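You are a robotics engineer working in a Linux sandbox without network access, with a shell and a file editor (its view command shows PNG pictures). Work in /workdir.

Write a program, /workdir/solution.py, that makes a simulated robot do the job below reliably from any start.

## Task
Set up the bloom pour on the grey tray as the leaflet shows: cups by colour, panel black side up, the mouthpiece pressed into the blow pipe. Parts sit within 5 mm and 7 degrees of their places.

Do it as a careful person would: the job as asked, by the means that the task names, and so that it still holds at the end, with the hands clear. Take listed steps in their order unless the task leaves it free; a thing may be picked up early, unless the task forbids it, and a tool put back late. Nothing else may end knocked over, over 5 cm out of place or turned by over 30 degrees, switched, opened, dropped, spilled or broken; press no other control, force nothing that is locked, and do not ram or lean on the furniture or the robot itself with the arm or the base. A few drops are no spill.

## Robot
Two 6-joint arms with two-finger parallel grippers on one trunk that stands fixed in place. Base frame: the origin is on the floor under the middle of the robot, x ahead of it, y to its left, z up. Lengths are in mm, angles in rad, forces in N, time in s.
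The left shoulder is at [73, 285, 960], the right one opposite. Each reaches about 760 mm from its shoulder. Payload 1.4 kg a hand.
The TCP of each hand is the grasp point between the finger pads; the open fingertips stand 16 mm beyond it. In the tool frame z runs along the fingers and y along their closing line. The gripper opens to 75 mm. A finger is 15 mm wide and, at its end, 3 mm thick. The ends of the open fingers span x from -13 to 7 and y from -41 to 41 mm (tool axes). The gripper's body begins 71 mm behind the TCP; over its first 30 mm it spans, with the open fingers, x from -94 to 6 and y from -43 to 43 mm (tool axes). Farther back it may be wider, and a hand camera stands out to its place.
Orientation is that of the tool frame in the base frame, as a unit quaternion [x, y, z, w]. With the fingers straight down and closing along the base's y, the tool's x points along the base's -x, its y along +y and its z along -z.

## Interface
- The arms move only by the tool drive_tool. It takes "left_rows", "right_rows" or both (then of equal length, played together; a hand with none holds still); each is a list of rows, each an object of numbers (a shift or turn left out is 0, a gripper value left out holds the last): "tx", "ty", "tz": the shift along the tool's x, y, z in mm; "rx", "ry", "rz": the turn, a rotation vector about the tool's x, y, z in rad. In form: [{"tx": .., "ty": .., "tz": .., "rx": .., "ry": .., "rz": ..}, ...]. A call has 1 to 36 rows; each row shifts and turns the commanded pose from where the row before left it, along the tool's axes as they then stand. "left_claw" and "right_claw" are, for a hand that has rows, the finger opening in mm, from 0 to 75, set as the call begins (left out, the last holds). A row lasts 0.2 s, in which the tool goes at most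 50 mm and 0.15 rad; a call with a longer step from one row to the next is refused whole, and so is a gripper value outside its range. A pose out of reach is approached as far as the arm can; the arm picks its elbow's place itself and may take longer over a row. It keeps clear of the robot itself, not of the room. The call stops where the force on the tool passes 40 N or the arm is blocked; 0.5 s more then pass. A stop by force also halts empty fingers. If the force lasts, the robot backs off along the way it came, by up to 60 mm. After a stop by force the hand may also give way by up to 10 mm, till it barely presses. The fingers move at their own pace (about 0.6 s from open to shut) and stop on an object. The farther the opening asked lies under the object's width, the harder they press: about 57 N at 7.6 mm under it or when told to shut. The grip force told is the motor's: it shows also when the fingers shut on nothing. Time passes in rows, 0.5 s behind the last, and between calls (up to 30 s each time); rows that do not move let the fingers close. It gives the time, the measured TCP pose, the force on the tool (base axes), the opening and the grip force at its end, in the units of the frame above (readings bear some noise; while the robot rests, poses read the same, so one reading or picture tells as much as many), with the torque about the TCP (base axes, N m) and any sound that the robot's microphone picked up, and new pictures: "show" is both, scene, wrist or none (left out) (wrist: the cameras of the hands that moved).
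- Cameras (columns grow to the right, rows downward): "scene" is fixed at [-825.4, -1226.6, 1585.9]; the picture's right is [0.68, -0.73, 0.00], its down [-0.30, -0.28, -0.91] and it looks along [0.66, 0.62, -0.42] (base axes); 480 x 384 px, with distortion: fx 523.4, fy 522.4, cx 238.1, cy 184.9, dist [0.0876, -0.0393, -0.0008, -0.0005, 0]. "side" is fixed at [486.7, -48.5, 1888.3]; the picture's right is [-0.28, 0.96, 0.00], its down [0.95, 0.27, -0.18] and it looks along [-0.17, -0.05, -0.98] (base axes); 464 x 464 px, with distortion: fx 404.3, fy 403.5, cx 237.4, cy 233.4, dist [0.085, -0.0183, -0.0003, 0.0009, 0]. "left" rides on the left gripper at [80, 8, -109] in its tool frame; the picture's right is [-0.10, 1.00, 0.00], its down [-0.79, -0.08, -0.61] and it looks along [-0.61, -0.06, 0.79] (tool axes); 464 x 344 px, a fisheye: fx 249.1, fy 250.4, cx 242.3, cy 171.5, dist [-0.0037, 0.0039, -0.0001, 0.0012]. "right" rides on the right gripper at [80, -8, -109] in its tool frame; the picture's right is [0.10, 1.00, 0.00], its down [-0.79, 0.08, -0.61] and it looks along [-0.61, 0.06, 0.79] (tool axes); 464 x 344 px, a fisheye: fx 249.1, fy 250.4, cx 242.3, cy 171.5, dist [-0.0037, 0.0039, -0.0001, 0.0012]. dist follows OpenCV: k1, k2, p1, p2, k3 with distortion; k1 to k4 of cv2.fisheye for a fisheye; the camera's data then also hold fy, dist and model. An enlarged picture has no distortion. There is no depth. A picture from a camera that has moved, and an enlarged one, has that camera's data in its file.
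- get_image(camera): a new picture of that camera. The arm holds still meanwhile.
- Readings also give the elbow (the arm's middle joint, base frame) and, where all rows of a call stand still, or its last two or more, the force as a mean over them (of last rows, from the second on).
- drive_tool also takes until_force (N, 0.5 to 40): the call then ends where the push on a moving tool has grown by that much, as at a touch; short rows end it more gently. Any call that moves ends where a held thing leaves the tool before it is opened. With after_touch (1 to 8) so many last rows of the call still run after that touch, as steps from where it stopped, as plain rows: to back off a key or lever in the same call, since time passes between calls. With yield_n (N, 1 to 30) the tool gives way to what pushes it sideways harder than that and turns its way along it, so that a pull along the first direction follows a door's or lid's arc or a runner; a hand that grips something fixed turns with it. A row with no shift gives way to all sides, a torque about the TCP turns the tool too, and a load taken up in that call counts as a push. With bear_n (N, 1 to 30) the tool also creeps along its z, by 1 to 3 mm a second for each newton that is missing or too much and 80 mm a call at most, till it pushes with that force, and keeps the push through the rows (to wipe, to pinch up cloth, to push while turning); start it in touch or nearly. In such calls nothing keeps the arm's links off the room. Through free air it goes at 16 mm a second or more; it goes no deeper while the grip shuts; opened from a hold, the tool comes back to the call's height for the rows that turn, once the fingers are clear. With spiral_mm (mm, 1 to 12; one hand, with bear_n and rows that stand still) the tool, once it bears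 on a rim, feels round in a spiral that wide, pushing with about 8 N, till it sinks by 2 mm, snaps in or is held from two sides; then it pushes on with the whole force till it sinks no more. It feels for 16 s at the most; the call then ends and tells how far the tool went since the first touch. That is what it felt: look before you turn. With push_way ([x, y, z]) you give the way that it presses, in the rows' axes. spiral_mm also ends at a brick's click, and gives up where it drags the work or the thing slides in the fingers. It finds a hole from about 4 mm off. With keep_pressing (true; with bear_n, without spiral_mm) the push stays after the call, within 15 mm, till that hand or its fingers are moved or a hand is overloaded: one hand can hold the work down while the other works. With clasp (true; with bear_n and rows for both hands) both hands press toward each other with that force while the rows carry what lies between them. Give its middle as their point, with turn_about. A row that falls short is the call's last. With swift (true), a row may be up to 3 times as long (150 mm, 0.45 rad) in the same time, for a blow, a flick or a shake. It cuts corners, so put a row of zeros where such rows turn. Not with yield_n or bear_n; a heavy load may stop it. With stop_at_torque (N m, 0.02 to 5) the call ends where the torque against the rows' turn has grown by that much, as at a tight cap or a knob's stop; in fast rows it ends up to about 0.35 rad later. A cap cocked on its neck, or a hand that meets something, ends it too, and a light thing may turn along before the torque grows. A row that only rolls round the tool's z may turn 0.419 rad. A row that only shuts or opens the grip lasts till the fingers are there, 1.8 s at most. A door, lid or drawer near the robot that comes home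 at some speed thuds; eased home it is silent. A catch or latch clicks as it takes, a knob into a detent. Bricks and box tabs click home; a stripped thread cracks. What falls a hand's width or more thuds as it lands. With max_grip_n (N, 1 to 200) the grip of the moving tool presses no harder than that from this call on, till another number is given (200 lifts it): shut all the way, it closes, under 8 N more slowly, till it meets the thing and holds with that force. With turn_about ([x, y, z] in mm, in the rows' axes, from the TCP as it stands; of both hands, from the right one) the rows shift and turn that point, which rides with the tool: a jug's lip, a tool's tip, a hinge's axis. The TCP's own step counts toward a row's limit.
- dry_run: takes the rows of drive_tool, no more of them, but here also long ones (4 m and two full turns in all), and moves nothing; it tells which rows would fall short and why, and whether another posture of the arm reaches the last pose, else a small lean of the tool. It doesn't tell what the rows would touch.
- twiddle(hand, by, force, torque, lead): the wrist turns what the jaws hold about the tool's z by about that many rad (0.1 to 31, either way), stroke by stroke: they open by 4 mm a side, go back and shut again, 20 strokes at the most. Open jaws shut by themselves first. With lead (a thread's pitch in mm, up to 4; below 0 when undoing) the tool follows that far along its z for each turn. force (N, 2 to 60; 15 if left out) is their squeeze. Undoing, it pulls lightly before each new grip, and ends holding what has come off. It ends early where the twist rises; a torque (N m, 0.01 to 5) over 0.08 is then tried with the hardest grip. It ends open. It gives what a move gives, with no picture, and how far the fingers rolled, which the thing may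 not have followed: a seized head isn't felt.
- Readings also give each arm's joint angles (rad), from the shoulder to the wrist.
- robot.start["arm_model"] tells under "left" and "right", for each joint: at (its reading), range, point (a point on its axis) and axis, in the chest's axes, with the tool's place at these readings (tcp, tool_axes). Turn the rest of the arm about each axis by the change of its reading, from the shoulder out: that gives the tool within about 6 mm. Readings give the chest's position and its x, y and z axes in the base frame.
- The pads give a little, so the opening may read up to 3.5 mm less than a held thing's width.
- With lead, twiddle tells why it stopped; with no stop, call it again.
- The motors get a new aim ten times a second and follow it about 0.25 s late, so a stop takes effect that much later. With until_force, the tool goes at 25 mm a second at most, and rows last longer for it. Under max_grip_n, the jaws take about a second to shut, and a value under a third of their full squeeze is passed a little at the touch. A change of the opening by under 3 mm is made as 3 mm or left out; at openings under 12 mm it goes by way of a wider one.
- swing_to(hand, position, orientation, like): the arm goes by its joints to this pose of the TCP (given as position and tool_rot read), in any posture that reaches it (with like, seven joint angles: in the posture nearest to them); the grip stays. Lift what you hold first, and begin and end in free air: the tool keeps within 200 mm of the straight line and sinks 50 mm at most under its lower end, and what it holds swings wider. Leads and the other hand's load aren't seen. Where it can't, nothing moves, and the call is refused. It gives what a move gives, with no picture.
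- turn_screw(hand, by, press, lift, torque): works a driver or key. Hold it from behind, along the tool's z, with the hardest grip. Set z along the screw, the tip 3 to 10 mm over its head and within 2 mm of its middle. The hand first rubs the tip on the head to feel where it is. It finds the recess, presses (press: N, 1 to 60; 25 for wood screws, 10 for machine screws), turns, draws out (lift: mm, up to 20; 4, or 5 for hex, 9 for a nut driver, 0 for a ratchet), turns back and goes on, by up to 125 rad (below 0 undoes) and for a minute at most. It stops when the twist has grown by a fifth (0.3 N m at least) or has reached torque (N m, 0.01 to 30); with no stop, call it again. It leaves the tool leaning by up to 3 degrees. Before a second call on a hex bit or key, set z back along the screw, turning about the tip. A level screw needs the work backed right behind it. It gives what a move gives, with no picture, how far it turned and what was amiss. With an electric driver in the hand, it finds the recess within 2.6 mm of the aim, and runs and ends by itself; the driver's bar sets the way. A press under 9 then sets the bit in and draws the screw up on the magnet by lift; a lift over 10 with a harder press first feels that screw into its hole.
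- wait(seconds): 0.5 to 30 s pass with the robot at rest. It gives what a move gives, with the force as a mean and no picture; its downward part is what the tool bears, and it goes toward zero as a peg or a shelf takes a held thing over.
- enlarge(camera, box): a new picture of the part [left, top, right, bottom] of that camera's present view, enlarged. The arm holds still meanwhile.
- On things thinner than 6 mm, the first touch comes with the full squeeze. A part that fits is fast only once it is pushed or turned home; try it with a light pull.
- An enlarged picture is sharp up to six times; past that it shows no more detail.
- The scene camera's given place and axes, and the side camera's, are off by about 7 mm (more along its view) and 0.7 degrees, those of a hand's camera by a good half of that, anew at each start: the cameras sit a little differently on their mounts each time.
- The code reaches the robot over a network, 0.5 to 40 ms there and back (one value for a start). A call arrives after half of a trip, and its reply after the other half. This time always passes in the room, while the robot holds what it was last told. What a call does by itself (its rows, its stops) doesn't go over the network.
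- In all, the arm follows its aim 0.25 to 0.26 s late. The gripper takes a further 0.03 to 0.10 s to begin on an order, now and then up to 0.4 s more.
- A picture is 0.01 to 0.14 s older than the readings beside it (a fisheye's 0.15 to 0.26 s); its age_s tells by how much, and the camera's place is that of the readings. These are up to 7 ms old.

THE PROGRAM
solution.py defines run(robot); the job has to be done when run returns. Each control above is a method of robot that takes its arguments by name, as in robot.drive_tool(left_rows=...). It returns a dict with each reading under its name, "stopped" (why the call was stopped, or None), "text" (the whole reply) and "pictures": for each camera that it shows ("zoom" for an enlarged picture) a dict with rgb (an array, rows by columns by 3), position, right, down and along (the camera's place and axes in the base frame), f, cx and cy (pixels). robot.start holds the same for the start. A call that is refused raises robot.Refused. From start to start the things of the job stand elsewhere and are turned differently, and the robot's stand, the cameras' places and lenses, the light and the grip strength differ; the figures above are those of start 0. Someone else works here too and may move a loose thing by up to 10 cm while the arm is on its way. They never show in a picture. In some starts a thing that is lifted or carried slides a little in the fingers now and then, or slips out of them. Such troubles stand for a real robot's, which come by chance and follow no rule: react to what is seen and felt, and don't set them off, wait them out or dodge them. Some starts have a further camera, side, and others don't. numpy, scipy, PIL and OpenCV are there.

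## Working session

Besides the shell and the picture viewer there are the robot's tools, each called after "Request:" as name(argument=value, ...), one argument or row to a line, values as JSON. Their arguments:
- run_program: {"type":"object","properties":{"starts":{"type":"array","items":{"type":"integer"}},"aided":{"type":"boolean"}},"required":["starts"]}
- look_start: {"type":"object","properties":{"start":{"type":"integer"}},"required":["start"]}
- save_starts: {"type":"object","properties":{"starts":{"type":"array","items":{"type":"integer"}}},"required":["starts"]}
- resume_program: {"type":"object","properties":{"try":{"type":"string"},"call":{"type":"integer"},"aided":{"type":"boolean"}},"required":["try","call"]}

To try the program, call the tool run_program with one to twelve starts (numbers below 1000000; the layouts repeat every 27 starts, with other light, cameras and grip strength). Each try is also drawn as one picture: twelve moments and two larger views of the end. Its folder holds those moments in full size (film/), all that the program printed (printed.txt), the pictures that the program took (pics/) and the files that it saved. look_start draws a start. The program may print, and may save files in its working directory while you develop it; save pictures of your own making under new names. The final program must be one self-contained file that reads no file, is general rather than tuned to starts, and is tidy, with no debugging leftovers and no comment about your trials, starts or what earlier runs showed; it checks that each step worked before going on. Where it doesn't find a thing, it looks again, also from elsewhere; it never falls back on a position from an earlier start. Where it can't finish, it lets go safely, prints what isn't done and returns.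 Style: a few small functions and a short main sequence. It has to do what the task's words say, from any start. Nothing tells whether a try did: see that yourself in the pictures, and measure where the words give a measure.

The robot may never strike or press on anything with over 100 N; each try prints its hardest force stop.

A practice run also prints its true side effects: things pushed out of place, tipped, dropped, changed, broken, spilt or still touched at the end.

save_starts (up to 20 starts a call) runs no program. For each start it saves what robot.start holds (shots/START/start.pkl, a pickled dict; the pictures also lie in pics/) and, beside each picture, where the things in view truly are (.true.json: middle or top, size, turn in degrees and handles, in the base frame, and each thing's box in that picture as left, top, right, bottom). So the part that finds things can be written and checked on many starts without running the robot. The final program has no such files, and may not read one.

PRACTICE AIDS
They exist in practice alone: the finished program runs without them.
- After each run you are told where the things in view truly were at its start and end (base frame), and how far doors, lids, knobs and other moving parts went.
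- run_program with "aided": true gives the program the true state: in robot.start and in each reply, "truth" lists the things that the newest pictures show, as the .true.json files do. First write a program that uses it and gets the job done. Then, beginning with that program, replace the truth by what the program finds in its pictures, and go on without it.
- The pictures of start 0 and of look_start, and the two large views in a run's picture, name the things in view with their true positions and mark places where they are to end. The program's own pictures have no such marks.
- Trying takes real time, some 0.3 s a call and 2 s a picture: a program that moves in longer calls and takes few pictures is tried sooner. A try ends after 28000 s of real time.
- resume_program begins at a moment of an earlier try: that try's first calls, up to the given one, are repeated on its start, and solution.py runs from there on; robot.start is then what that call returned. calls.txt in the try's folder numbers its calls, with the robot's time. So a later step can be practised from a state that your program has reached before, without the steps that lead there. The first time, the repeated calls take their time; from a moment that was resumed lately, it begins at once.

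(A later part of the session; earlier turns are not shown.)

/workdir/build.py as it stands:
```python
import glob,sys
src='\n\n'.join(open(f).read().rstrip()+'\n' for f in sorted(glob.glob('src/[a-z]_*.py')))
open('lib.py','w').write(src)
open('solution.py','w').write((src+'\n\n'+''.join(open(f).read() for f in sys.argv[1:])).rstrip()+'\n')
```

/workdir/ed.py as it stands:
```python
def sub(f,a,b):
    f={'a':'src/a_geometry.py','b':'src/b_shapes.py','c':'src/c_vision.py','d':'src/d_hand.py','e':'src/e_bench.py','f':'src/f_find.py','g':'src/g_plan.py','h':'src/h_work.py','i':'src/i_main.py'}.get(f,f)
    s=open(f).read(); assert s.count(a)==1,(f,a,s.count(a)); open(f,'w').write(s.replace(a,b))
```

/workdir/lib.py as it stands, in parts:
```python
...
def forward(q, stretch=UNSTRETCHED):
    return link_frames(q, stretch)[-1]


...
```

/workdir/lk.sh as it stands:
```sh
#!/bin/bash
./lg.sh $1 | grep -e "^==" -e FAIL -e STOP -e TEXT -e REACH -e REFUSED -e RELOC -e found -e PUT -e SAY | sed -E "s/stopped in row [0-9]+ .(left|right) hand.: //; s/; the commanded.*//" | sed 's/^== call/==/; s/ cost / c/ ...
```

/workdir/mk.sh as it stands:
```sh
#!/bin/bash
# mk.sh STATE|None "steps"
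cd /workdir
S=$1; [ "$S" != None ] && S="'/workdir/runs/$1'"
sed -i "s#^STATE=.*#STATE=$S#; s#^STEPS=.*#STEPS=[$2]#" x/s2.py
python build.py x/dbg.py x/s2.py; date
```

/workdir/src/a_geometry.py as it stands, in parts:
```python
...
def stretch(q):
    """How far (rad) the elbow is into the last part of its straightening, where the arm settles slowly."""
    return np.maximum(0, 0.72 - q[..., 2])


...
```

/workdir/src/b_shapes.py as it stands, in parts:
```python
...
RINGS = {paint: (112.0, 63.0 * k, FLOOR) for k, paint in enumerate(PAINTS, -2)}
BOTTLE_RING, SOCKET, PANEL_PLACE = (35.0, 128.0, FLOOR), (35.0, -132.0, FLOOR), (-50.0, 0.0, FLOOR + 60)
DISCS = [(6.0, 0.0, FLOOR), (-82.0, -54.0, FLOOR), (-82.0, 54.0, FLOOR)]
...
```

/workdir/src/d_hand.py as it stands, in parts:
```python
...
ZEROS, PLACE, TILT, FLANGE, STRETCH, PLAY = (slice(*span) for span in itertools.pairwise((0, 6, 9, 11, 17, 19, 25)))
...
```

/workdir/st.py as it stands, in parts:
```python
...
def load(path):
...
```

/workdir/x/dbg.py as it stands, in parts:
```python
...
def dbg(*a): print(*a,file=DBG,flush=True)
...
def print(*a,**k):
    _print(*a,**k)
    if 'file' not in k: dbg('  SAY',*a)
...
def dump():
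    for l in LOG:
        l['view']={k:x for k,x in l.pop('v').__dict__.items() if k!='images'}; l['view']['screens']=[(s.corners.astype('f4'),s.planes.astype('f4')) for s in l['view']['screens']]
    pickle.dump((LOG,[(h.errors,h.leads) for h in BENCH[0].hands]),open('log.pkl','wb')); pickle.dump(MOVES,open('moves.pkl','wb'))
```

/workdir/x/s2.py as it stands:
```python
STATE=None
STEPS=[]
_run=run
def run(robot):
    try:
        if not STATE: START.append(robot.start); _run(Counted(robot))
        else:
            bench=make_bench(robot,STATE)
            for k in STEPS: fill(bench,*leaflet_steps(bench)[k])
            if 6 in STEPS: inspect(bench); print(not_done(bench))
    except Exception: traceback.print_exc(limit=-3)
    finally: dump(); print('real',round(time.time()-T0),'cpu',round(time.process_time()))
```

```bash
cd /workdir && python - <<'EOF'
from ed import sub
sub('a','def stretch(q):','def overreach(q):')
sub('d','20 * stretch(','20 * overreach(')
sub('g','40 * stretch(','40 * overreach(')
sub('h','leg.rest @ np.eye(4)','leg.rest')
EOF
python build.py && python -m pyflakes solution.py 2>&1 | head; ls runs/047_start7 | grep -v state; ls runs | tail -5; cat off.py | head -30; cat lg.sh
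```

```text
python3.13: No module named pyflakes
calls.txt
dbg.txt
film
film.png
log.pkl
moves.pkl
pics
printed.txt
solution.py
048_start7
049_start0
049_start13
049_start2
049_start5
import pickle,time,glob
from lib import *
from mont import mont
np.set_printoptions(precision=1,suppress=True,linewidth=200)
def mkview(d):
    v=View.__new__(View); v.screens=(); v.__dict__.update(d); v.images={}; return v
def draw(v,pts=None,k=1,col=(0,0,255),im=None,r=1):
    if im is None: im=cv2.resize(v.rgb[...,::-1].copy(),None,fx=k,fy=k,interpolation=cv2.INTER_CUBIC)
    if pts is not None and len(pts):
        for q in (v.pixels(np.asarray(pts))+.5)*k-.5:
            if abs(q).max()<1e4: cv2.circle(im,(int(q[0]*8),int(q[1]*8)),int(8*r),col,-1,cv2.LINE_AA,3)
    return im
class FakeRobot:
    def __init__(s,n): s.start=pickle.load(open(f'shots/{n}/start.pkl','rb'))
DEG=np.array([1,1,1,57.3,57.3,57.3])

def logview(l,mount=None):
    v=mkview(l['view']); v.screens=[Solid(*s) for s in v.screens]; return v
#!/bin/bash
# lg.sh RUN [grep-pattern] : compact debug log
grep -v -e "#[0-9]* cal" -e "joints allow" -e "stops so far" runs/$1/dbg.txt | sed -e 's/\[ */[/g; s/  */ /g; s/ \]/]/g; s/-0\. /0 /g; s/\. / /g; s/\.\]/]/g'
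```

```bash
cd /workdir && python - <<'EOF'
from ed import sub
sub('x/s2.py','''    finally: dump();''','''    finally: final_truth(robot); dump();''')
sub('x/s2.py','''def run(robot):''','''def final_truth(robot):
    if 'truth' not in robot.start or not BENCH: return
    seen={}
    for cam in ('scene','side','left','right'):
        with contextlib.suppress(Exception):
            for t in robot.get_image(camera=cam)['truth']: seen[t['name'],tuple(t['centre'])]=t
    hh=BENCH[0].hands[1]; o=np.r_[np.round((np.array([47.7,73.1])-hh.errors[PLACE][:2])/50)*50+(342.3,-3.1),729]
    spots=dict(cup=list(RINGS.values()),stick=list(RINGS.values()),bottle=[BOTTLE_RING],pot=DISCS,panel=[PANEL_PLACE],pipe=[SOCKET])
    for k,S in spots.items():
        out=[]
        for t in seen.values():
            if k in t['name']:
                d=(np.array(t['centre'])-o-S)[:,:2]; d=d[np.linalg.norm(d,axis=1).argmin()]
                out.append(f"({d[0]:.1f},{d[1]:.1f}|{t.get('yaw',0):.0f}|{t.get('tilt',0)})")
        dbg('  END',k,*out)
def run(robot):''')
EOF
sed -i 's/-e SAY |/-e SAY -e END |/' lk.sh; ./mk.sh None ""
```

```text
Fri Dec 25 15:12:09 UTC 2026
```

Request:
run_program(
  starts=[0,4,7,13],
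  aided=true,
)

```text
start 0: the program ran to its end; ended at 626 s after 481 calls; force stops 0; side effects: none; picture: runs/050_start0/film.png
truly, at the start (base frame, mm): stand pot middle [472.0, 236.0, 759.0], turned -101.0 degrees; stand pot middle [442.0, 362.0, 759.0], turned 180.0 degrees; primed oval panel middle [267.0, 302.0, 787.0], turned -90.0 degrees; mixing stick middle [483.0, -195.0, 794.0], turned 0.0 degrees; lidded black paint cup middle [292.0, -308.0, 754.0], turned -90.0 degrees; lidded white paint cup middle [220.0, -404.0, 754.0], turned -76.0 degrees; stand pot middle [387.0, -300.0, 759.0], turned -80.0 degrees; lidded pink paint cup middle [217.0, -308.0, 754.0], turned -90.0 degrees; mixing stick middle [483.0, -318.0, 794.0], turned 0.0 degrees; mixing stick middle [483.0, -236.0, 794.0], turned 0.0 degrees; lidded yellow paint cup middle [217.0, -228.0, 754.0], turned -90.0 degrees; mixing stick middle [483.0, -359.0, 794.0], turned 0.0 degrees; lidded purple paint cup middle [292.0, -228.0, 754.0], turned -90.0 degrees; activator bottle middle [326.0, -403.0, 771.0], turned -24.0 degrees; short blow pipe middle [377.0, -395.0, 802.0], turned 180.0 degrees; mixing stick middle [483.0, -277.0, 794.0], turned 0.0 degrees
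truly, at the end (base frame, mm): stand pot middle [422.0, 113.0, 830.0], turned -92.0 degrees; stand pot middle [442.0, 362.0, 759.0], turned 180.0 degrees; primed oval panel middle [267.0, 302.0, 787.0], turned -90.0 degrees; mixing stick middle [483.0, -195.0, 794.0], turned 0.0 degrees; lidded black paint cup middle [455.0, 123.0, 759.0], turned -90.0 degrees; lidded white paint cup middle [454.0, 61.0, 759.0], turned 89.0 degrees; stand pot middle [387.0, -300.0, 759.0], turned -80.0 degrees; lidded pink paint cup middle [454.0, -66.0, 759.0], turned 90.0 degrees; mixing stick middle [483.0, -318.0, 794.0], turned 0.0 degrees; mixing stick middle [483.0, -236.0, 794.0], turned 0.0 degrees; lidded yellow paint cup middle [453.0, -129.0, 759.0], turned -89.0 degrees; mixing stick middle [483.0, -359.0, 794.0], turned 0.0 degrees; lidded purple paint cup middle [453.0, -4.0, 759.0], turned -90.0 degrees; activator bottle middle [378.0, 125.0, 776.0], turned 19.0 degrees; short blow pipe middle [377.0, -395.0, 802.0], turned 180.0 degrees; mixing stick middle [483.0, -277.0, 794.0], turned 0.0 degrees
things have been moved near the purple cup
the left arm was stopped: stopped in row 10 (left hand): the held thing left the tool; the commanded pose is now the measured one
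Giving up: the pot was not found again
Not done: pot, panel, stick, pipe, mouthpiece
real 1042 cpu 106

start 4: the program ran to its end; ended at 1609 s after 1377 calls; force stops 0; side effects: none; picture: runs/050_start4/film.png
truly, at the start (base frame, mm): stand pot middle [542.0, 387.0, 759.0], turned -130.0 degrees; stand pot middle [542.0, 512.0, 759.0], turned 180.0 degrees; primed oval panel middle [367.0, 452.0, 787.0], turned -90.0 degrees; mixing stick middle [583.0, -45.0, 794.0], turned 0.0 degrees; lidded black paint cup middle [392.0, -158.0, 754.0], turned -90.0 degrees; lidded white paint cup middle [295.0, -242.0, 754.0], turned 81.0 degrees; stand pot middle [487.0, -150.0, 759.0], turned -80.0 degrees; lidded pink paint cup middle [317.0, -158.0, 754.0], turned -90.0 degrees; mixing stick middle [583.0, -168.0, 794.0], turned 0.0 degrees; mixing stick middle [583.0, -86.0, 794.0], turned 0.0 degrees; lidded yellow paint cup middle [317.0, -78.0, 754.0], turned -90.0 degrees; mixing stick middle [583.0, -209.0, 794.0], turned 0.0 degrees; lidded purple paint cup middle [392.0, -78.0, 754.0], turned -90.0 degrees; activator bottle middle [521.0, -65.0, 771.0], turned 91.0 degrees; short blow pipe middle [477.0, -245.0, 802.0], turned 180.0 degrees; mixing stick middle [583.0, -127.0, 794.0], turned 0.0 degrees
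truly, at the end (base frame, mm): stand pot middle [360.0, 93.0, 764.0], turned 98.0 degrees; stand pot middle [449.0, 147.0, 764.0], turned 88.0 degrees; primed oval panel middle [392.0, 146.0, 797.0], turned -90.0 degrees; mixing stick middle [552.0, 270.0, 803.0], turned -84.0 degrees; lidded black paint cup middle [554.0, 274.0, 759.0], turned -86.0 degrees; lidded white paint cup middle [553.0, 209.0, 759.0], turned -87.0 degrees; stand pot middle [361.0, 198.0, 764.0], turned -33.0 degrees; lidded pink paint cup middle [555.0, 85.0, 759.0], turned -90.0 degrees; mixing stick middle [552.0, 147.0, 803.0], turned 79.0 degrees; mixing stick middle [551.0, 207.0, 803.0], turned -87.0 degrees; lidded yellow paint cup middle [554.0, 19.0, 759.0], turned -90.0 degrees; mixing stick middle [554.0, 22.0, 803.0], turned 89.0 degrees; lidded purple paint cup middle [554.0, 146.0, 759.0], turned -101.0 degrees; activator bottle middle [478.0, 273.0, 776.0], turned 93.0 degrees; short blow pipe middle [478.0, 15.0, 807.0], turned -135.0 degrees; mixing stick middle [554.0, 82.0, 803.0], turned 90.0 degrees
things have been moved near the pink cup
the stick was not lifted
Giving up: not every cup sits in its place
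Not done: cup
real 2905 cpu 272

start 7: the program ran to its end; ended at 1448 s after 1333 calls; force stops 0; side effects: none; picture: runs/050_start7/film.png
truly, at the start (base frame, mm): stand pot middle [492.0, 287.0, 759.0], turned -130.0 degrees; stand pot middle [492.0, 412.0, 759.0], turned 180.0 degrees; primed oval panel middle [317.0, 352.0, 787.0], turned -90.0 degrees; mixing stick middle [533.0, -145.0, 794.0], turned 0.0 degrees; lidded black paint cup middle [342.0, -258.0, 754.0], turned -90.0 degrees; lidded white paint cup middle [241.0, -326.0, 754.0], turned 93.0 degrees; stand pot middle [437.0, -250.0, 759.0], turned -80.0 degrees; lidded pink paint cup middle [267.0, -258.0, 754.0], turned -90.0 degrees; mixing stick middle [533.0, -268.0, 794.0], turned 0.0 degrees; mixing stick middle [533.0, -186.0, 794.0], turned 0.0 degrees; lidded yellow paint cup middle [267.0, -178.0, 754.0], turned -90.0 degrees; mixing stick middle [533.0, -309.0, 794.0], turned 0.0 degrees; lidded purple paint cup middle [342.0, -178.0, 754.0], turned -90.0 degrees; activator bottle middle [330.0, -358.0, 771.0], turned 100.0 degrees; short blow pipe middle [427.0, -345.0, 802.0], turned 180.0 degrees; mixing stick middle [533.0, -227.0, 794.0], turned 0.0 degrees
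truly, at the end (base frame, mm): stand pot middle [397.0, 47.0, 764.0], turned 143.0 degrees; stand pot middle [311.0, 100.0, 764.0], turned 135.0 degrees; primed oval panel middle [344.0, 47.0, 797.0], turned -90.0 degrees; mixing stick middle [506.0, 49.0, 803.0], turned 91.0 degrees; lidded black paint cup middle [504.0, 174.0, 759.0], turned -91.0 degrees; lidded white paint cup middle [504.0, 111.0, 759.0], turned 89.0 degrees; stand pot middle [311.0, -6.0, 764.0], turned -126.0 degrees; lidded pink paint cup middle [504.0, -15.0, 759.0], turned 90.0 degrees; mixing stick middle [504.0, 113.0, 803.0], turned 89.0 degrees; mixing stick middle [505.0, -12.0, 803.0], turned 91.0 degrees; lidded yellow paint cup middle [504.0, -80.0, 759.0], turned -89.0 degrees; mixing stick middle [505.0, -77.0, 803.0], turned 91.0 degrees; lidded purple paint cup middle [505.0, 47.0, 759.0], turned -90.0 degrees; activator bottle middle [426.0, 174.0, 776.0], turned 99.0 degrees; short blow pipe middle [428.0, -85.0, 807.0], turned 99.0 degrees; mixing stick middle [505.0, 176.0, 803.0], turned 89.0 degrees
The bloom pour is set up.
real 2444 cpu 113

start 13: the program ran to its end; ended at 815 s after 667 calls; force stops 0; side effects: none; picture: runs/050_start13/film.png
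truly, at the start (base frame, mm): stand pot middle [442.0, 287.0, 759.0], turned -130.0 degrees; stand pot middle [442.0, 412.0, 759.0], turned 180.0 degrees; primed oval panel middle [267.0, 352.0, 787.0], turned -90.0 degrees; mixing stick middle [483.0, -145.0, 794.0], turned 0.0 degrees; lidded black paint cup middle [292.0, -258.0, 754.0], turned -90.0 degrees; lidded white paint cup middle [217.0, -338.0, 754.0], turned -90.0 degrees; stand pot middle [387.0, -250.0, 759.0], turned -80.0 degrees; lidded pink paint cup middle [217.0, -258.0, 754.0], turned -90.0 degrees; mixing stick middle [483.0, -268.0, 794.0], turned 0.0 degrees; mixing stick middle [483.0, -186.0, 794.0], turned 0.0 degrees; lidded yellow paint cup middle [217.0, -178.0, 754.0], turned -90.0 degrees; mixing stick middle [483.0, -309.0, 794.0], turned 0.0 degrees; lidded purple paint cup middle [292.0, -178.0, 754.0], turned -90.0 degrees; activator bottle middle [292.0, -338.0, 771.0], turned -90.0 degrees; short blow pipe middle [377.0, -345.0, 802.0], turned 180.0 degrees; mixing stick middle [483.0, -227.0, 794.0], turned 0.0 degrees
truly, at the end (base frame, mm): stand pot middle [260.0, -6.0, 764.0], turned -135.0 degrees; stand pot middle [317.0, 151.0, 764.0], turned -62.0 degrees; primed oval panel middle [267.0, 352.0, 787.0], turned -90.0 degrees; mixing stick middle [483.0, -145.0, 794.0], turned 0.0 degrees; lidded black paint cup middle [455.0, 172.0, 759.0], turned -91.0 degrees; lidded white paint cup middle [455.0, 110.0, 759.0], turned -90.0 degrees; stand pot middle [349.0, 48.0, 764.0], turned -166.0 degrees; lidded pink paint cup middle [453.0, -16.0, 759.0], turned 90.0 degrees; mixing stick middle [483.0, -268.0, 794.0], turned 0.0 degrees; mixing stick middle [483.0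, -186.0, 794.0], turned 0.0 degrees; lidded yellow paint cup middle [455.0, -80.0, 759.0], turned -90.0 degrees; mixing stick middle [483.0, -309.0, 794.0], turned 0.0 degrees; lidded purple paint cup middle [454.0, 48.0, 759.0], turned -90.0 degrees; activator bottle middle [377.0, 174.0, 776.0], turned 97.0 degrees; short blow pipe middle [377.0, -345.0, 802.0], turned 180.0 degrees; mixing stick middle [483.0, -227.0, 794.0], turned 0.0 degrees
things have been moved near the yellow cup
the left arm was stopped: stopped in row 13 (left hand): the held thing left the tool; the commanded pose is now the measured one
Giving up: the pot was not found again
Not done: pot, panel, stick, pipe, mouthpiece
real 1326 cpu 119
```

```bash
cd /workdir; ./lg.sh 050_start0 | tail -32 | cut -c1-200; echo; ./lg.sh 050_start13 | tail -28 | cut -c1-200
```

```text
 RELOCATE pot
 #86 refit pot 0/0.00 [0 0 0 0 0 0] -> [129.5 239.1 0.5] yaw -0 lean 0.0 ERR[29.8 -126 0.5]
 #86 refit pot 41/0.13 [-0.8 1 0 0 0 -0.1] -> [6 0 5] yaw 0 lean 0.0 ERR[-73.7 -116.1 -66]
 #87 refit pot 8/0.08 [0.6 -1.4 -0.1 0 0 -0.8] -> [129.5 239.1 0.5] yaw -0 lean 0.0 ERR[29.8 -126 0.5]
 #87 refit pot 80/0.12 [-0.1 1.3 0.4 0 0 -0.3] -> [6 0 5] yaw 0 lean 0.0 ERR[-73.7 -116.1 -66]
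 #88 refit pot 31/0.07 [-12.7 12.6 -0.9 0 -0.2 -0.2] -> [129.5 239.1 0.5] yaw -0 lean 0.0 ERR[29.8 -126 0.5]
 #88 refit pot 112/0.11 [-1.3 1.3 -0.1 0 0 0.7] -> [6 0 5] yaw 0 lean 0.0 ERR[-73.7 -116.1 -66]
 #89 refit pot 61/0.09 [-15.7 13.6 -0.6 0 -0.1 -0.5] -> [129.5 239.1 0.5] yaw -0 lean 0.0 ERR[29.8 -126 0.5]
 #89 refit pot 116/0.11 [-1.3 1.4 -0.1 0 0 0.6] -> [6 0 5] yaw 0 lean 0.0 ERR[-73.7 -116.1 -66]
 #90 refit pot 66/0.07 [-0.6 0.1 0.3 0 0 0.4] -> [129.5 239.1 0.5] yaw -0 lean 0.0 ERR[29.8 -126 0.5]
 #90 refit pot 129/0.10 [-1.2 1.5 -0.1 0 0 0.5] -> [6 0 5] yaw 0 lean 0.0 ERR[-73.7 -116.1 -66]
 #91 refit pot 90/0.07 [-0.8 0.2 0.5 0 0 0.4] -> [129.5 239.1 0.5] yaw -0 lean 0.0 ERR[29.8 -126 0.5]
 #91 refit pot 136/0.09 [-1.8 1.5 -0.7 0 0 0.3] -> [6 0 5] yaw 0 lean 0.0 ERR[-73.7 -116.1 -66]
 #92 refit pot 90/0.07 [-0.8 0.2 0.5 0 0 0.4] -> [129.5 239.1 0.5] yaw -0 lean 0.0 ERR[29.8 -126 0.5]
 #92 refit pot 141/0.08 [-1.8 1.5 -0.6 0 0 0.2] -> [6 0 5] yaw 0 lean 0.0 ERR[-73.7 -116.1 -66]
 #93 refit pot 106/0.08 [-0.6 0.2 0.4 0 0 0.5] -> [129.5 239.1 0.5] yaw -0 lean 0.0 ERR[29.8 -126 0.5]
 #93 refit pot 185/0.09 [-2 0.1 -2.7 0 -0.2 -1.2] -> [6 0 5] yaw 0 lean 0.0 ERR[-73.7 -116.1 -66]
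 #94 refit pot 106/0.08 [-0.6 0.2 0.4 0 0 0.5] -> [129.5 239.1 0.5] yaw -0 lean 0.0 ERR[29.8 -126 0.5]
 #94 refit pot 154/0.07 [-1.8 1.3 -0.9 0 0 0.5] -> [6 0 5] yaw 0 lean 0.0 ERR[-73.7 -116.1 -66]
 #95 refit pot 143/0.09 [-22.2 1.3 -0.4 0.2 0.1 -0.4] -> [129.5 239.1 0.5] yaw -0 lean 0.0 ERR[29.8 -126 0.5]
 #95 refit pot 231/0.09 [-1 -0.7 -4.7 0 -0.2 -1.3] -> [6 0 5] yaw 0 lean 0.0 ERR[-73.7 -116.1 -66]
 #96 refit pot 142/0.08 [-1.4 1 0.9 -0.1 0 0.2] -> [129.5 239.1 0.5] yaw -0 lean 0.0 ERR[29.8 -126 0.5]
 #96 refit pot 282/0.10 [-1.3 -0.9 -4.5 0 0 -2.4] -> [6 0 5] yaw 0 lean 0.0 ERR[-73.7 -116.1 -66]
 SAY Giving up: the pot was not found again
 SAY Not done: pot, panel, stick, pipe, mouthpiece
 END cup (0.7,0.1|-90|0) (-0.3,1.1|89|0) (-0.3,0.1|90|0) (-1.3,0.1|-89|0) (-1.3,-0.9|-90|0)
 END stick (28.7,-65.9|0|2) (28.7,-188.9|0|2) (28.7,-106.9|0|2) (28.7,-229.9|0|2) (28.7,-147.9|0|2)
 END bottle (0.7,0.1|19|0)
 END pot (73.7,116.1|-92|24) (181.7,311.1|180|0) (126.7,-242.9|-80|0)
 END panel (-25.3,305.1|-90|0)
 END pipe (-0.3,-259.9|180|0)
 SAY real 1042 cpu 106

 #118 refit pot 55/0.10 [-12.7 -1.2 -0.6 0.1 0 0.8] -> [-82 54 5] yaw 0 lean 0.0 ERR[-56.7 -50.1 0]
 #119 refit pot 29/0.10 [6.2 1.4 1.3 0 0.1 0.6] -> [99.8 365.1 0.7] yaw -1 lean 0.0 ERR[125.1 261 -4.3]
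 #119 refit pot 83/0.09 [-0.5 1.3 -0.5 0 0 0.1] -> [-82 54 5] yaw 0 lean 0.0 ERR[-56.7 -50.1 0]
 #120 refit pot 29/0.08 [6.2 1.4 1.3 0 0.1 0.6] -> [99.8 365.1 0.7] yaw -1 lean 0.0 ERR[125.1 261 -4.3]
 #120 refit pot 85/0.09 [-0.4 1.3 -0.5 0 0 0.2] -> [-82 54 5] yaw 0 lean 0.0 ERR[-56.7 -50.1 0]
 #121 refit pot 70/0.11 [9.4 19.6 3.8 -0.4 0.3 -1.2] -> [99.8 365.1 0.7] yaw -1 lean 0.0 ERR[125.1 261 -4.3]
 #121 refit pot 97/0.09 [-0.4 1.4 -0.7 0 0 0.2] -> [-82 54 5] yaw 0 lean 0.0 ERR[-56.7 -50.1 0]
 #122 refit pot 70/0.11 [9.4 19.6 3.8 -0.4 0.3 -1.2] -> [99.8 365.1 0.7] yaw -1 lean 0.0 ERR[125.1 261 -4.3]
 #122 refit pot 118/0.08 [-0.5 1 -0.1 0 0 -0.8] -> [-82 54 5] yaw 0 lean 0.0 ERR[-56.7 -50.1 0]
 #123 refit pot 88/0.12 [12.1 21.3 3.6 -0.3 0.1 0.3] -> [99.8 365.1 0.7] yaw -1 lean 0.0 ERR[125.1 261 -4.3]
 #123 refit pot 133/0.07 [-0.5 0.5 0.2 0 0 -0.3] -> [-82 54 5] yaw 0 lean 0.0 ERR[-56.7 -50.1 0]
 #124 refit pot 88/0.12 [12.1 21.3 3.6 -0.3 0.1 0.3] -> [99.8 365.1 0.7] yaw -1 lean 0.0 ERR[125.1 261 -4.3]
 #124 refit pot 194/0.10 [-0.9 -1.8 -0.4 0 0 0.2] -> [-82 54 5] yaw 0 lean 0.0 ERR[-56.7 -50.1 0]
 #125 refit pot 88/0.12 [12.1 21.3 3.6 -0.3 0.1 0.3] -> [99.8 365.1 0.7] yaw -1 lean 0.0 ERR[125.1 261 -4.3]
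 #125 refit pot 194/0.10 [-0.9 -1.8 -0.4 0 0 0.2] -> [-82 54 5] yaw 0 lean 0.0 ERR[-56.7 -50.1 0]
 #126 refit pot 88/0.12 [12.1 21.3 3.6 -0.3 0.1 0.3] -> [99.8 365.1 0.7] yaw -1 lean 0.0 ERR[125.1 261 -4.3]
 #126 refit pot 220/0.10 [-0.9 -1.9 -0.8 0 0.1 0.4] -> [-82 54 5] yaw 0 lean 0.0 ERR[-56.7 -50.1 0]
 #127 refit pot 96/0.09 [9.9 19.8 4 -0.4 0.3 -1.3] -> [99.8 365.1 0.7] yaw -1 lean 0.0 ERR[125.1 261 -4.3]
 #127 refit pot 256/0.10 [-0.9 -2 -1 0 0 0.4] -> [-82 54 5] yaw 0 lean 0.0 ERR[-56.7 -50.1 0]
 SAY Giving up: the pot was not found again
 SAY Not done: pot, panel, stick, pipe, mouthpiece
 END cup (0.7,-0.9|-91|0) (0.7,0.1|-90|0) (-1.3,0.1|90|0) (0.7,-0.9|-90|0) (-0.3,1.1|-90|0)
 END stick (28.7,-65.9|0|2) (28.7,-188.9|0|2) (28.7,-106.9|0|2) (28.7,-229.9|0|2) (28.7,-147.9|0|2)
 END bottle (-0.3,-0.9|97|0)
 END pot (-0.3,1.1|-135|0) (56.7,50.1|-62|180) (0.7,1.1|-166|0)
 END panel (-25.3,305.1|-90|0)
 END pipe (-0.3,-259.9|180|0)
 SAY real 1326 cpu 119
```

View /workdir/runs/050_start0/film.png

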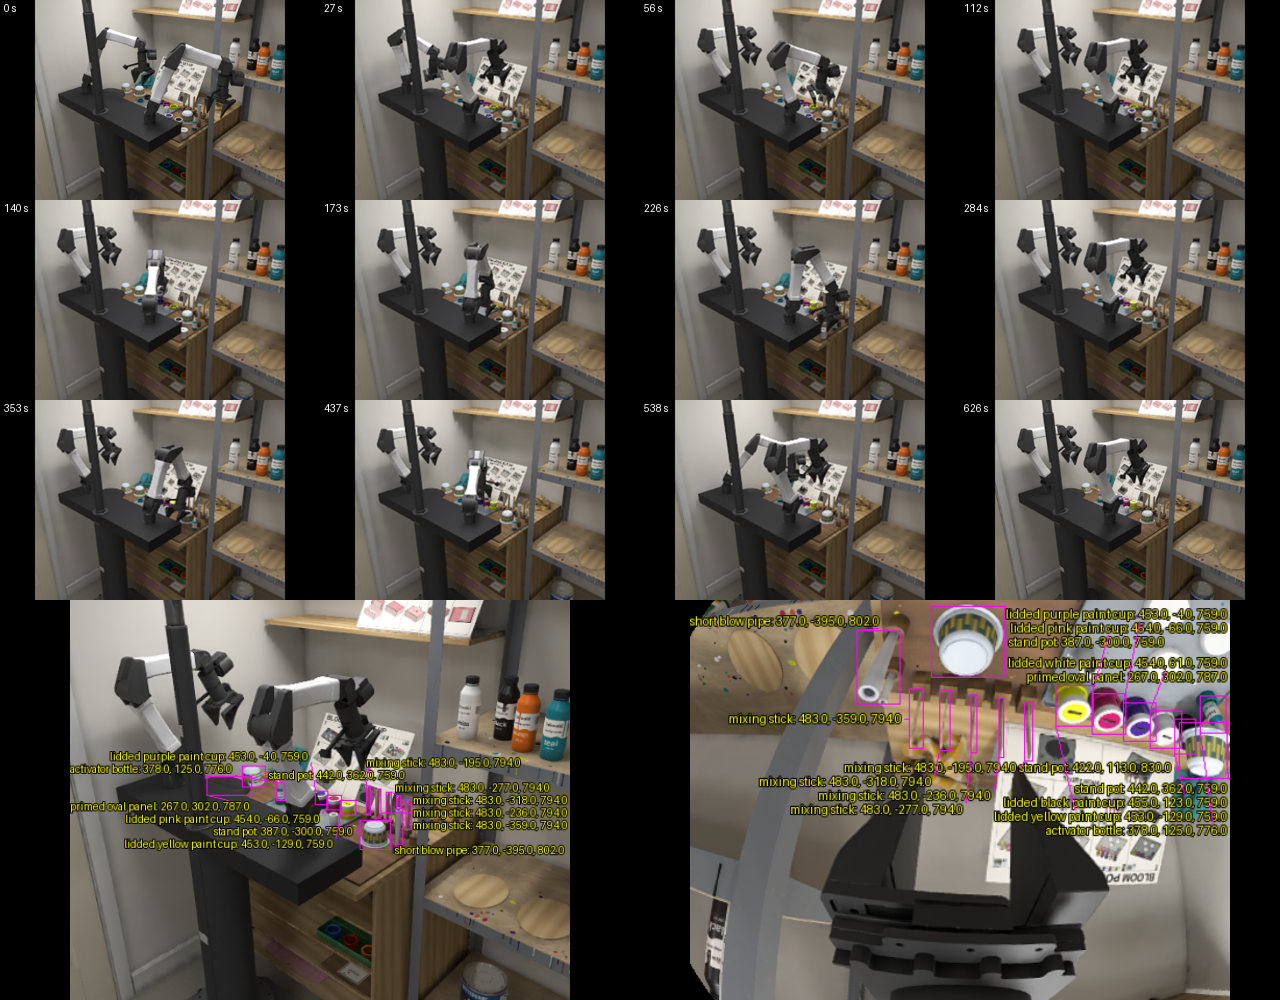

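```bash
cd /workdir && for r in 050_start0 050_start13 050_start4 050_start7; do echo $r; ./lg.sh $r | grep -e "^==.*pot" -e took -e "STOP" -e "RELOC" | grep -A4 "^==" | grep -v "^--" | cut -c1-150 | head -16; done; cat > mv.py <<'EOF'
import pickle,sys,numpy as np
np.set_printoptions(precision=1,suppress=True,linewidth=200)
from lib import *
M=pickle.load(open(f'runs/{sys.argv[1]}/moves.pkl','rb')); a,b=int(sys.argv[2]),int(sys.argv[3])
for m in M:
    if a<=m['call']<=b: print(m['call'],m['side'][0],len(m['aims'])-1,f"t{m['t']:.1f} gap {m['gap']} sq {m['squeeze']}",forward(m['motors'])[:3,3],'f',np.array(m['force']),(m['stopped'] or '')[:60])
EOF
```

```text
050_start0
== call 425 t856 left pot [129.5 239.1] -> [6 0 5] cost 7 yaw -90 pitch 0 h 56
 took 64.4 2.6N z 55
 STOP 450 stopped in row 10 (left hand): the held thing left the tool; the commanded pose is now the measured one
 RELOCATE pot
050_start13
== call 506 t962 left pot [99.8 240.2] -> [-82 -54 5] cost 7 yaw -55 pitch 0 h 56
 took 64.4 1.1N z 56
== call 555 t1038 right pot [44.7 -297] -> [6 0 5] cost 8 yaw 119 pitch 0 h 56
 took 64.0 1.4N z 56
 STOP 575 stopped in row 1 (right hand): the held thing left the tool; the commanded pose is now the measured one
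== call 610 t1097 left pot [99.8 365.1] -> [-82 54 5] cost 8 yaw -1 pitch 0 h 56
 took 64.4 2.3N z 58
 STOP 635 stopped in row 13 (left hand): the held thing left the tool; the commanded pose is now the measured one
 RELOCATE pot
050_start4
== call 400 t790 left pot [100.1 239.8] -> [-82 -54 5] cost 7 yaw 88 pitch 0 h 56
 took 64.5 2.6N z 54
== call 453 t890 right pot [44.3 -296.2] -> [-82 54 5] cost 10 yaw 12 pitch 30 h 56
 took 65.3 2.6N z 54
== call 516 t1000 left pot [100.2 364.6] -> [6 0 5] cost 10 yaw 76 pitch 30 h 56
 took 64.3 1.1N z 57
 took 5.5 57.0N z 87
 took 1.1 56.6N z 90
 took 1.1 57.0N z 111
050_start7
== call 433 t840 left pot [100 240.1] -> [6 0 5] cost 7 yaw 58 pitch 0 h 56
 took 65.3 2.3N z 55
== call 485 t936 right pot [44.5 -296.9] -> [-82 -54 5] cost 8 yaw 94 pitch 10 h 56
 took 65.3 1.3N z 55
== call 545 t1028 left pot [99.9 365.1] -> [-82 54 5] cost 8 yaw -0 pitch 0 h 56
 took 65.6 2.3N z 55
 took 5.4 58.8N z 89
 took 5.4 57.5N z 103
 took 1.0 58.3N z 100
```

```bash
cd /workdir && python mv.py 050_start0 438 451; echo; python mv.py 050_start13 624 636;  echo; python mv.py 050_start13 520 545 | cut -c1-70
```

```text
438 l 2 t523.0 gap 75.0 sq 0.0 [ 410.9  -62.  -175.6] f [ 0.9 -1.2  1. ] 
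440 l 2 t524.0 gap 75.0 sq 0.1 [ 411.1  -62.4 -176.7] f [-1.6 -0.8  1.6] 
441 l 0 t524.8 gap 75.0 sq 0.1 [ 411.1  -62.9 -176.6] f [-0.1  0.   0. ] 
442 l 3 t526.1 gap 64.4 sq 2.6 [ 411.2  -62.6 -176.5] f [-0.5 -0.7  0. ] 
443 l 2 t527.0 gap 64.4 sq 2.3 [ 410.8  -62.  -174.6] f [-2.1  0.1 -3. ] 
444 l 2 t527.9 gap 64.4 sq 2.6 [ 410.2  -62.3 -173.4] f [-0.4  0.  -3. ] 
445 l 2 t528.8 gap 64.4 sq 2.8 [ 411.2  -62.  -169.8] f [-0.9  0.  -3.2] 
446 l 2 t529.7 gap 64.4 sq 2.3 [ 412.6  -62.4 -162.6] f [-0.9 -0.8 -3. ] 
447 l 2 t530.6 gap 64.4 sq 2.0 [ 412.   -62.3 -154.6] f [-0.7  0.2 -3.1] 
448 l 2 t531.6 gap 64.4 sq 2.1 [ 411.4  -62.1 -145.7] f [ 0.   0.8 -2.6] 
449 l 2 t532.5 gap 64.4 sq 2.7 [ 411.2  -62.1 -140.4] f [-0.6 -0.1 -2.9] 
450 l 18 t536.6 gap 64.0 sq 0.1 [ 317.8 -245.7  -71.2] f [0.  0.5 0. ] stopped in row 10 (left hand): the held thing left the tool;
451 l 0 t537.4 gap 64.0 sq 0.0 [ 317.8 -245.7  -71.2] f [0.4 0.1 0. ] 

625 l 2 t698.5 gap 74.9 sq 0.0 [ 383.   109.4 -174.3] f [-7.3 -1.   1. ] 
626 l 0 t699.3 gap 74.9 sq 0.1 [ 383.4  110.  -174.4] f [ 0.2 -0.2  0. ] 
627 l 3 t700.4 gap 64.4 sq 2.3 [ 383.3  110.8 -174.1] f [ 0.3 -0.3 -0.3] 
628 l 2 t701.3 gap 64.4 sq 2.1 [ 382.3  110.  -173.8] f [-2.7 -0.1 -2.2] 
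629 l 2 t702.2 gap 64.4 sq 2.4 [ 381.5  109.8 -171.6] f [-0.6 -0.1 -3.2] 
630 l 2 t703.1 gap 64.4 sq 2.5 [ 383.8  111.  -166.7] f [ 1.8  0.  -2.1] 
631 l 2 t704.1 gap 64.4 sq 2.2 [ 385.   111.2 -159.1] f [ 2.4  1.  -3. ] 
632 l 2 t705.0 gap 64.4 sq 2.3 [ 380.6  109.3 -155. ] f [-0.4  0.1 -3.4] 
633 l 2 t705.9 gap 64.4 sq 2.3 [ 383.3  110.8 -143.1] f [ 1.   0.9 -2.5] 
634 l 2 t706.8 gap 64.4 sq 2.7 [ 381.4  109.5 -139.4] f [-0.8 -0.3 -3.4] 
635 l 19 t710.2 gap 64.0 sq 0.1 [ 205.1 -132.8  -95.8] f [ 1.6 -0.4  0. ] stopped in row 13 (left hand): the held thing left the tool;
636 l 0 t710.9 gap 64.0 sq 0.1 [ 204.5 -132.8  -95.7] f [ 0.2  0.2 -0.3] 

520 l 2 t592.8 gap 74.9 sq 0.1 [ 382.3  -13.2 -175.8] f [-5.8  1.2  1.
521 l 0 t593.5 gap 74.9 sq 0.1 [ 382.3  -13.1 -175.1] f [-0.7  0.8  0.
522 l 3 t594.8 gap 64.4 sq 1.1 [ 382.3  -13.1 -175.1] f [-0.4  0.3  0.
523 l 2 t595.7 gap 64.4 sq 0.9 [ 380.6  -12.6 -174. ] f [-1.5  0.2 -3.
524 l 2 t596.6 gap 64.4 sq 0.8 [ 380.7  -12.9 -172.1] f [ 0.1 -0.4 -2.
525 l 2 t597.6 gap 64.4 sq 1.1 [ 381.3  -13.  -167.9] f [ 0.  -0.9 -3.
526 l 2 t598.5 gap 64.4 sq 0.9 [ 381.6  -12.3 -162.9] f [-1.1 -0.2 -4.
527 l 2 t599.4 gap 64.4 sq 1.3 [ 381.9  -12.3 -153.3] f [-0.4  0.1 -3.
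528 l 2 t600.3 gap 64.4 sq 1.2 [ 381.8  -12.3 -146.9] f [-0.7 -0.3 -3.
529 l 2 t601.2 gap 64.4 sq 1.4 [ 382.3  -12.4 -139.6] f [-0.8 -0.6 -3.
530 l 19 t605.9 gap 64.4 sq 1.4 [ 195.8 -307.2 -141.2] f [-2.4  4.7 -0
533 l 2 t607.2 gap 64.4 sq 1.3 [ 196.5 -308.6 -142.1] f [-3.3  6.6  0.
534 l 2 t608.1 gap 64.4 sq 0.7 [ 197.  -308.4 -147.5] f [-3.2  4.8  0.
535 l 2 t609.0 gap 64.4 sq 1.1 [ 198.8 -310.2 -153.9] f [-2.2  5.1  1.
536 l 2 t610.0 gap 64.4 sq 1.5 [ 199.5 -310.6 -156.5] f [-4.3  5.8  1.
537 l 2 t610.9 gap 64.4 sq 1.3 [ 198.8 -309.4 -156.2] f [-2.8  6.1  0.
540 l 2 t612.1 gap 64.4 sq 1.1 [ 197.3 -307.8 -160.6] f [-0.5  1.2  1.
541 l 2 t613.1 gap 64.4 sq 1.4 [ 197.9 -308.5 -163.4] f [ 0.4 -0.6  2.
542 l 2 t614.0 gap 64.4 sq 0.8 [ 197.4 -307.7 -168.5] f [ 1.5 -0.5  2.
543 l 2 t614.9 gap 64.4 sq 1.0 [ 197.8 -308.3 -169.6] f [ 0.8 -0.1  3.
544 l 2 t615.8 gap 64.4 sq 1.3 [ 198.  -308.5 -169.7] f [0.5 0.1 3.4] 
545 l 0 t616.6 gap 64.4 sq 0.7 [ 198.5 -308.2 -168.9] f [ 0.7 -0.2  1.
```

```bash
cd /workdir && cat > sl.py <<'EOF'
import pickle,glob,numpy as np,os,collections
np.set_printoptions(precision=0,suppress=True,linewidth=200)
from lib import *
tot=collections.Counter(); per={}
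for f in sorted(glob.glob('runs/*/moves.pkl')):
    run=f.split('/')[1]
    if run[:3] in('048','049'): continue
    M=pickle.load(open(f,'rb'))
    if not M or 'gap' not in M[0]: continue
    cur={}; n=0
    for m in M:
        s=m['side']; c=cur.get(s)
        if m['held']!='None':
            k=m['held'].split()[-1]; p=forward(m['motors'])[:3,3]
            if c is None: c=cur[s]=dict(k=k,g=m['gap'],sq=m.get('squeeze',0),p=p,t=m['t'],lost=False,last=m); tot[k]+=1; n+=1
            if not c['lost'] and m['gap']<c['g']+3 and (m['gap']<c['g']-(0.7 if k=='stick' else 4) or m.get('squeeze',9)<0.35):
                c['lost']=True; print(run,m['call'],s[0],k,f"#{n} gap {c['g']}->{m['gap']} sq {c['last'].get('squeeze')} dt {m['t']-c['t']:.1f} moved",p-c['p'],len(m['aims'])-1,(m['stopped'] or '')[8:18])
            c['last']=m
        else: cur[s]=None
    per[run]=n
print(tot); print(per)
EOF
python sl.py; grep -n "def pot_shape" -A8 src/b_shapes.py
```

```text
023_start7 125 l pot #1 gap 59.2->30.9 sq None dt 8.9 moved [ -75. -174.  107.] 19 in row 9 (
024_start7 231 l pot #3 gap 65.6->36.0 sq None dt 9.2 moved [ -95. -135.   64.] 19 in row 7 (
025_start7 285 l pot #2 gap 62.9->46.6 sq None dt 17.9 moved [ -16. -120.   16.] 16 in row 6 (
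025_start7 535 l pot #7 gap 45.2->40.8 sq None dt 42.8 moved [-2. -1. -6.] 2 
044_start0 823 r pot #12 gap 65.8->65.8 sq 0.8 dt 5.5 moved [-50. 311.  -6.] 2 
047_start0 501 l pot #9 gap 75.0->75.0 sq 0.0 dt 0.0 moved [0. 0. 0.] 0 
047_start13 670 l pot #10 gap 74.9->74.9 sq 0.0 dt 0.0 moved [0. 0. 0.] 0 
050_start0 450 l pot #8 gap 64.4->64.0 sq 2.7 dt 9.6 moved [ -93. -184.  103.] 18 in row 10 
050_start13 635 l pot #11 gap 64.4->64.0 sq 2.7 dt 8.9 moved [-177. -243.   78.] 19 in row 13 
050_start7 508 r pot #9 gap 65.3->66.6 sq 1.5 dt 2.8 moved [ 2.  1. 21.] 2 
Counter({'cup': 93, 'pot': 49, 'stick': 27, 'bottle': 16, 'panel': 12, 'pipe': 7, 'mouthpiece': 6})
{'017_start3': 0, '017_start4': 7, '017_start7': 6, '021_start4': 0, '021_start7': 0, '022_start7': 1, '023_start7': 1, '024_start7': 3, '025_start7': 7, '028_start0': 2, '028_start9': 10, '033_start9': 1, '039_start9': 2, '040_start9': 10, '041_start9': 3, '042_start0': 1, '042_start1': 2, '042_start3': 1, '042_start6': 1, '043_start1': 2, '044_start0': 12, '044_start2': 8, '044_start4': 11, '044_start7': 13, '047_start0': 9, '047_start13': 10, '047_start4': 13, '047_start7': 17, '050_start0': 8, '050_start13': 11, '050_start4': 19, '050_start7': 19}
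187:def pot_shape():
188-    shape = Shape().body(lathe((47.2, 0.5), (47.2, 2)), LIGHT).body(lathe((42.3, 2), (42.3, 7), (39.6, 11)))
189-    shape.body(lathe((39.6, 11), (34.2, 45.6)), DARK).body(lathe((34.2, 45.6), (32.3, 53.5)), LIGHT)
190-    return shape.body(lathe((29.5, 53.5), (27.8, 60.3))).circle(28, 60, LIGHT, keep=far_side)
191-
192-
193-def panel_shape():
194-    return Shape().body(np.vstack([spokes(120) * (74.5, 109.5, 1) + z * Z for z in (1, 5)]), BLACK)
195-
```

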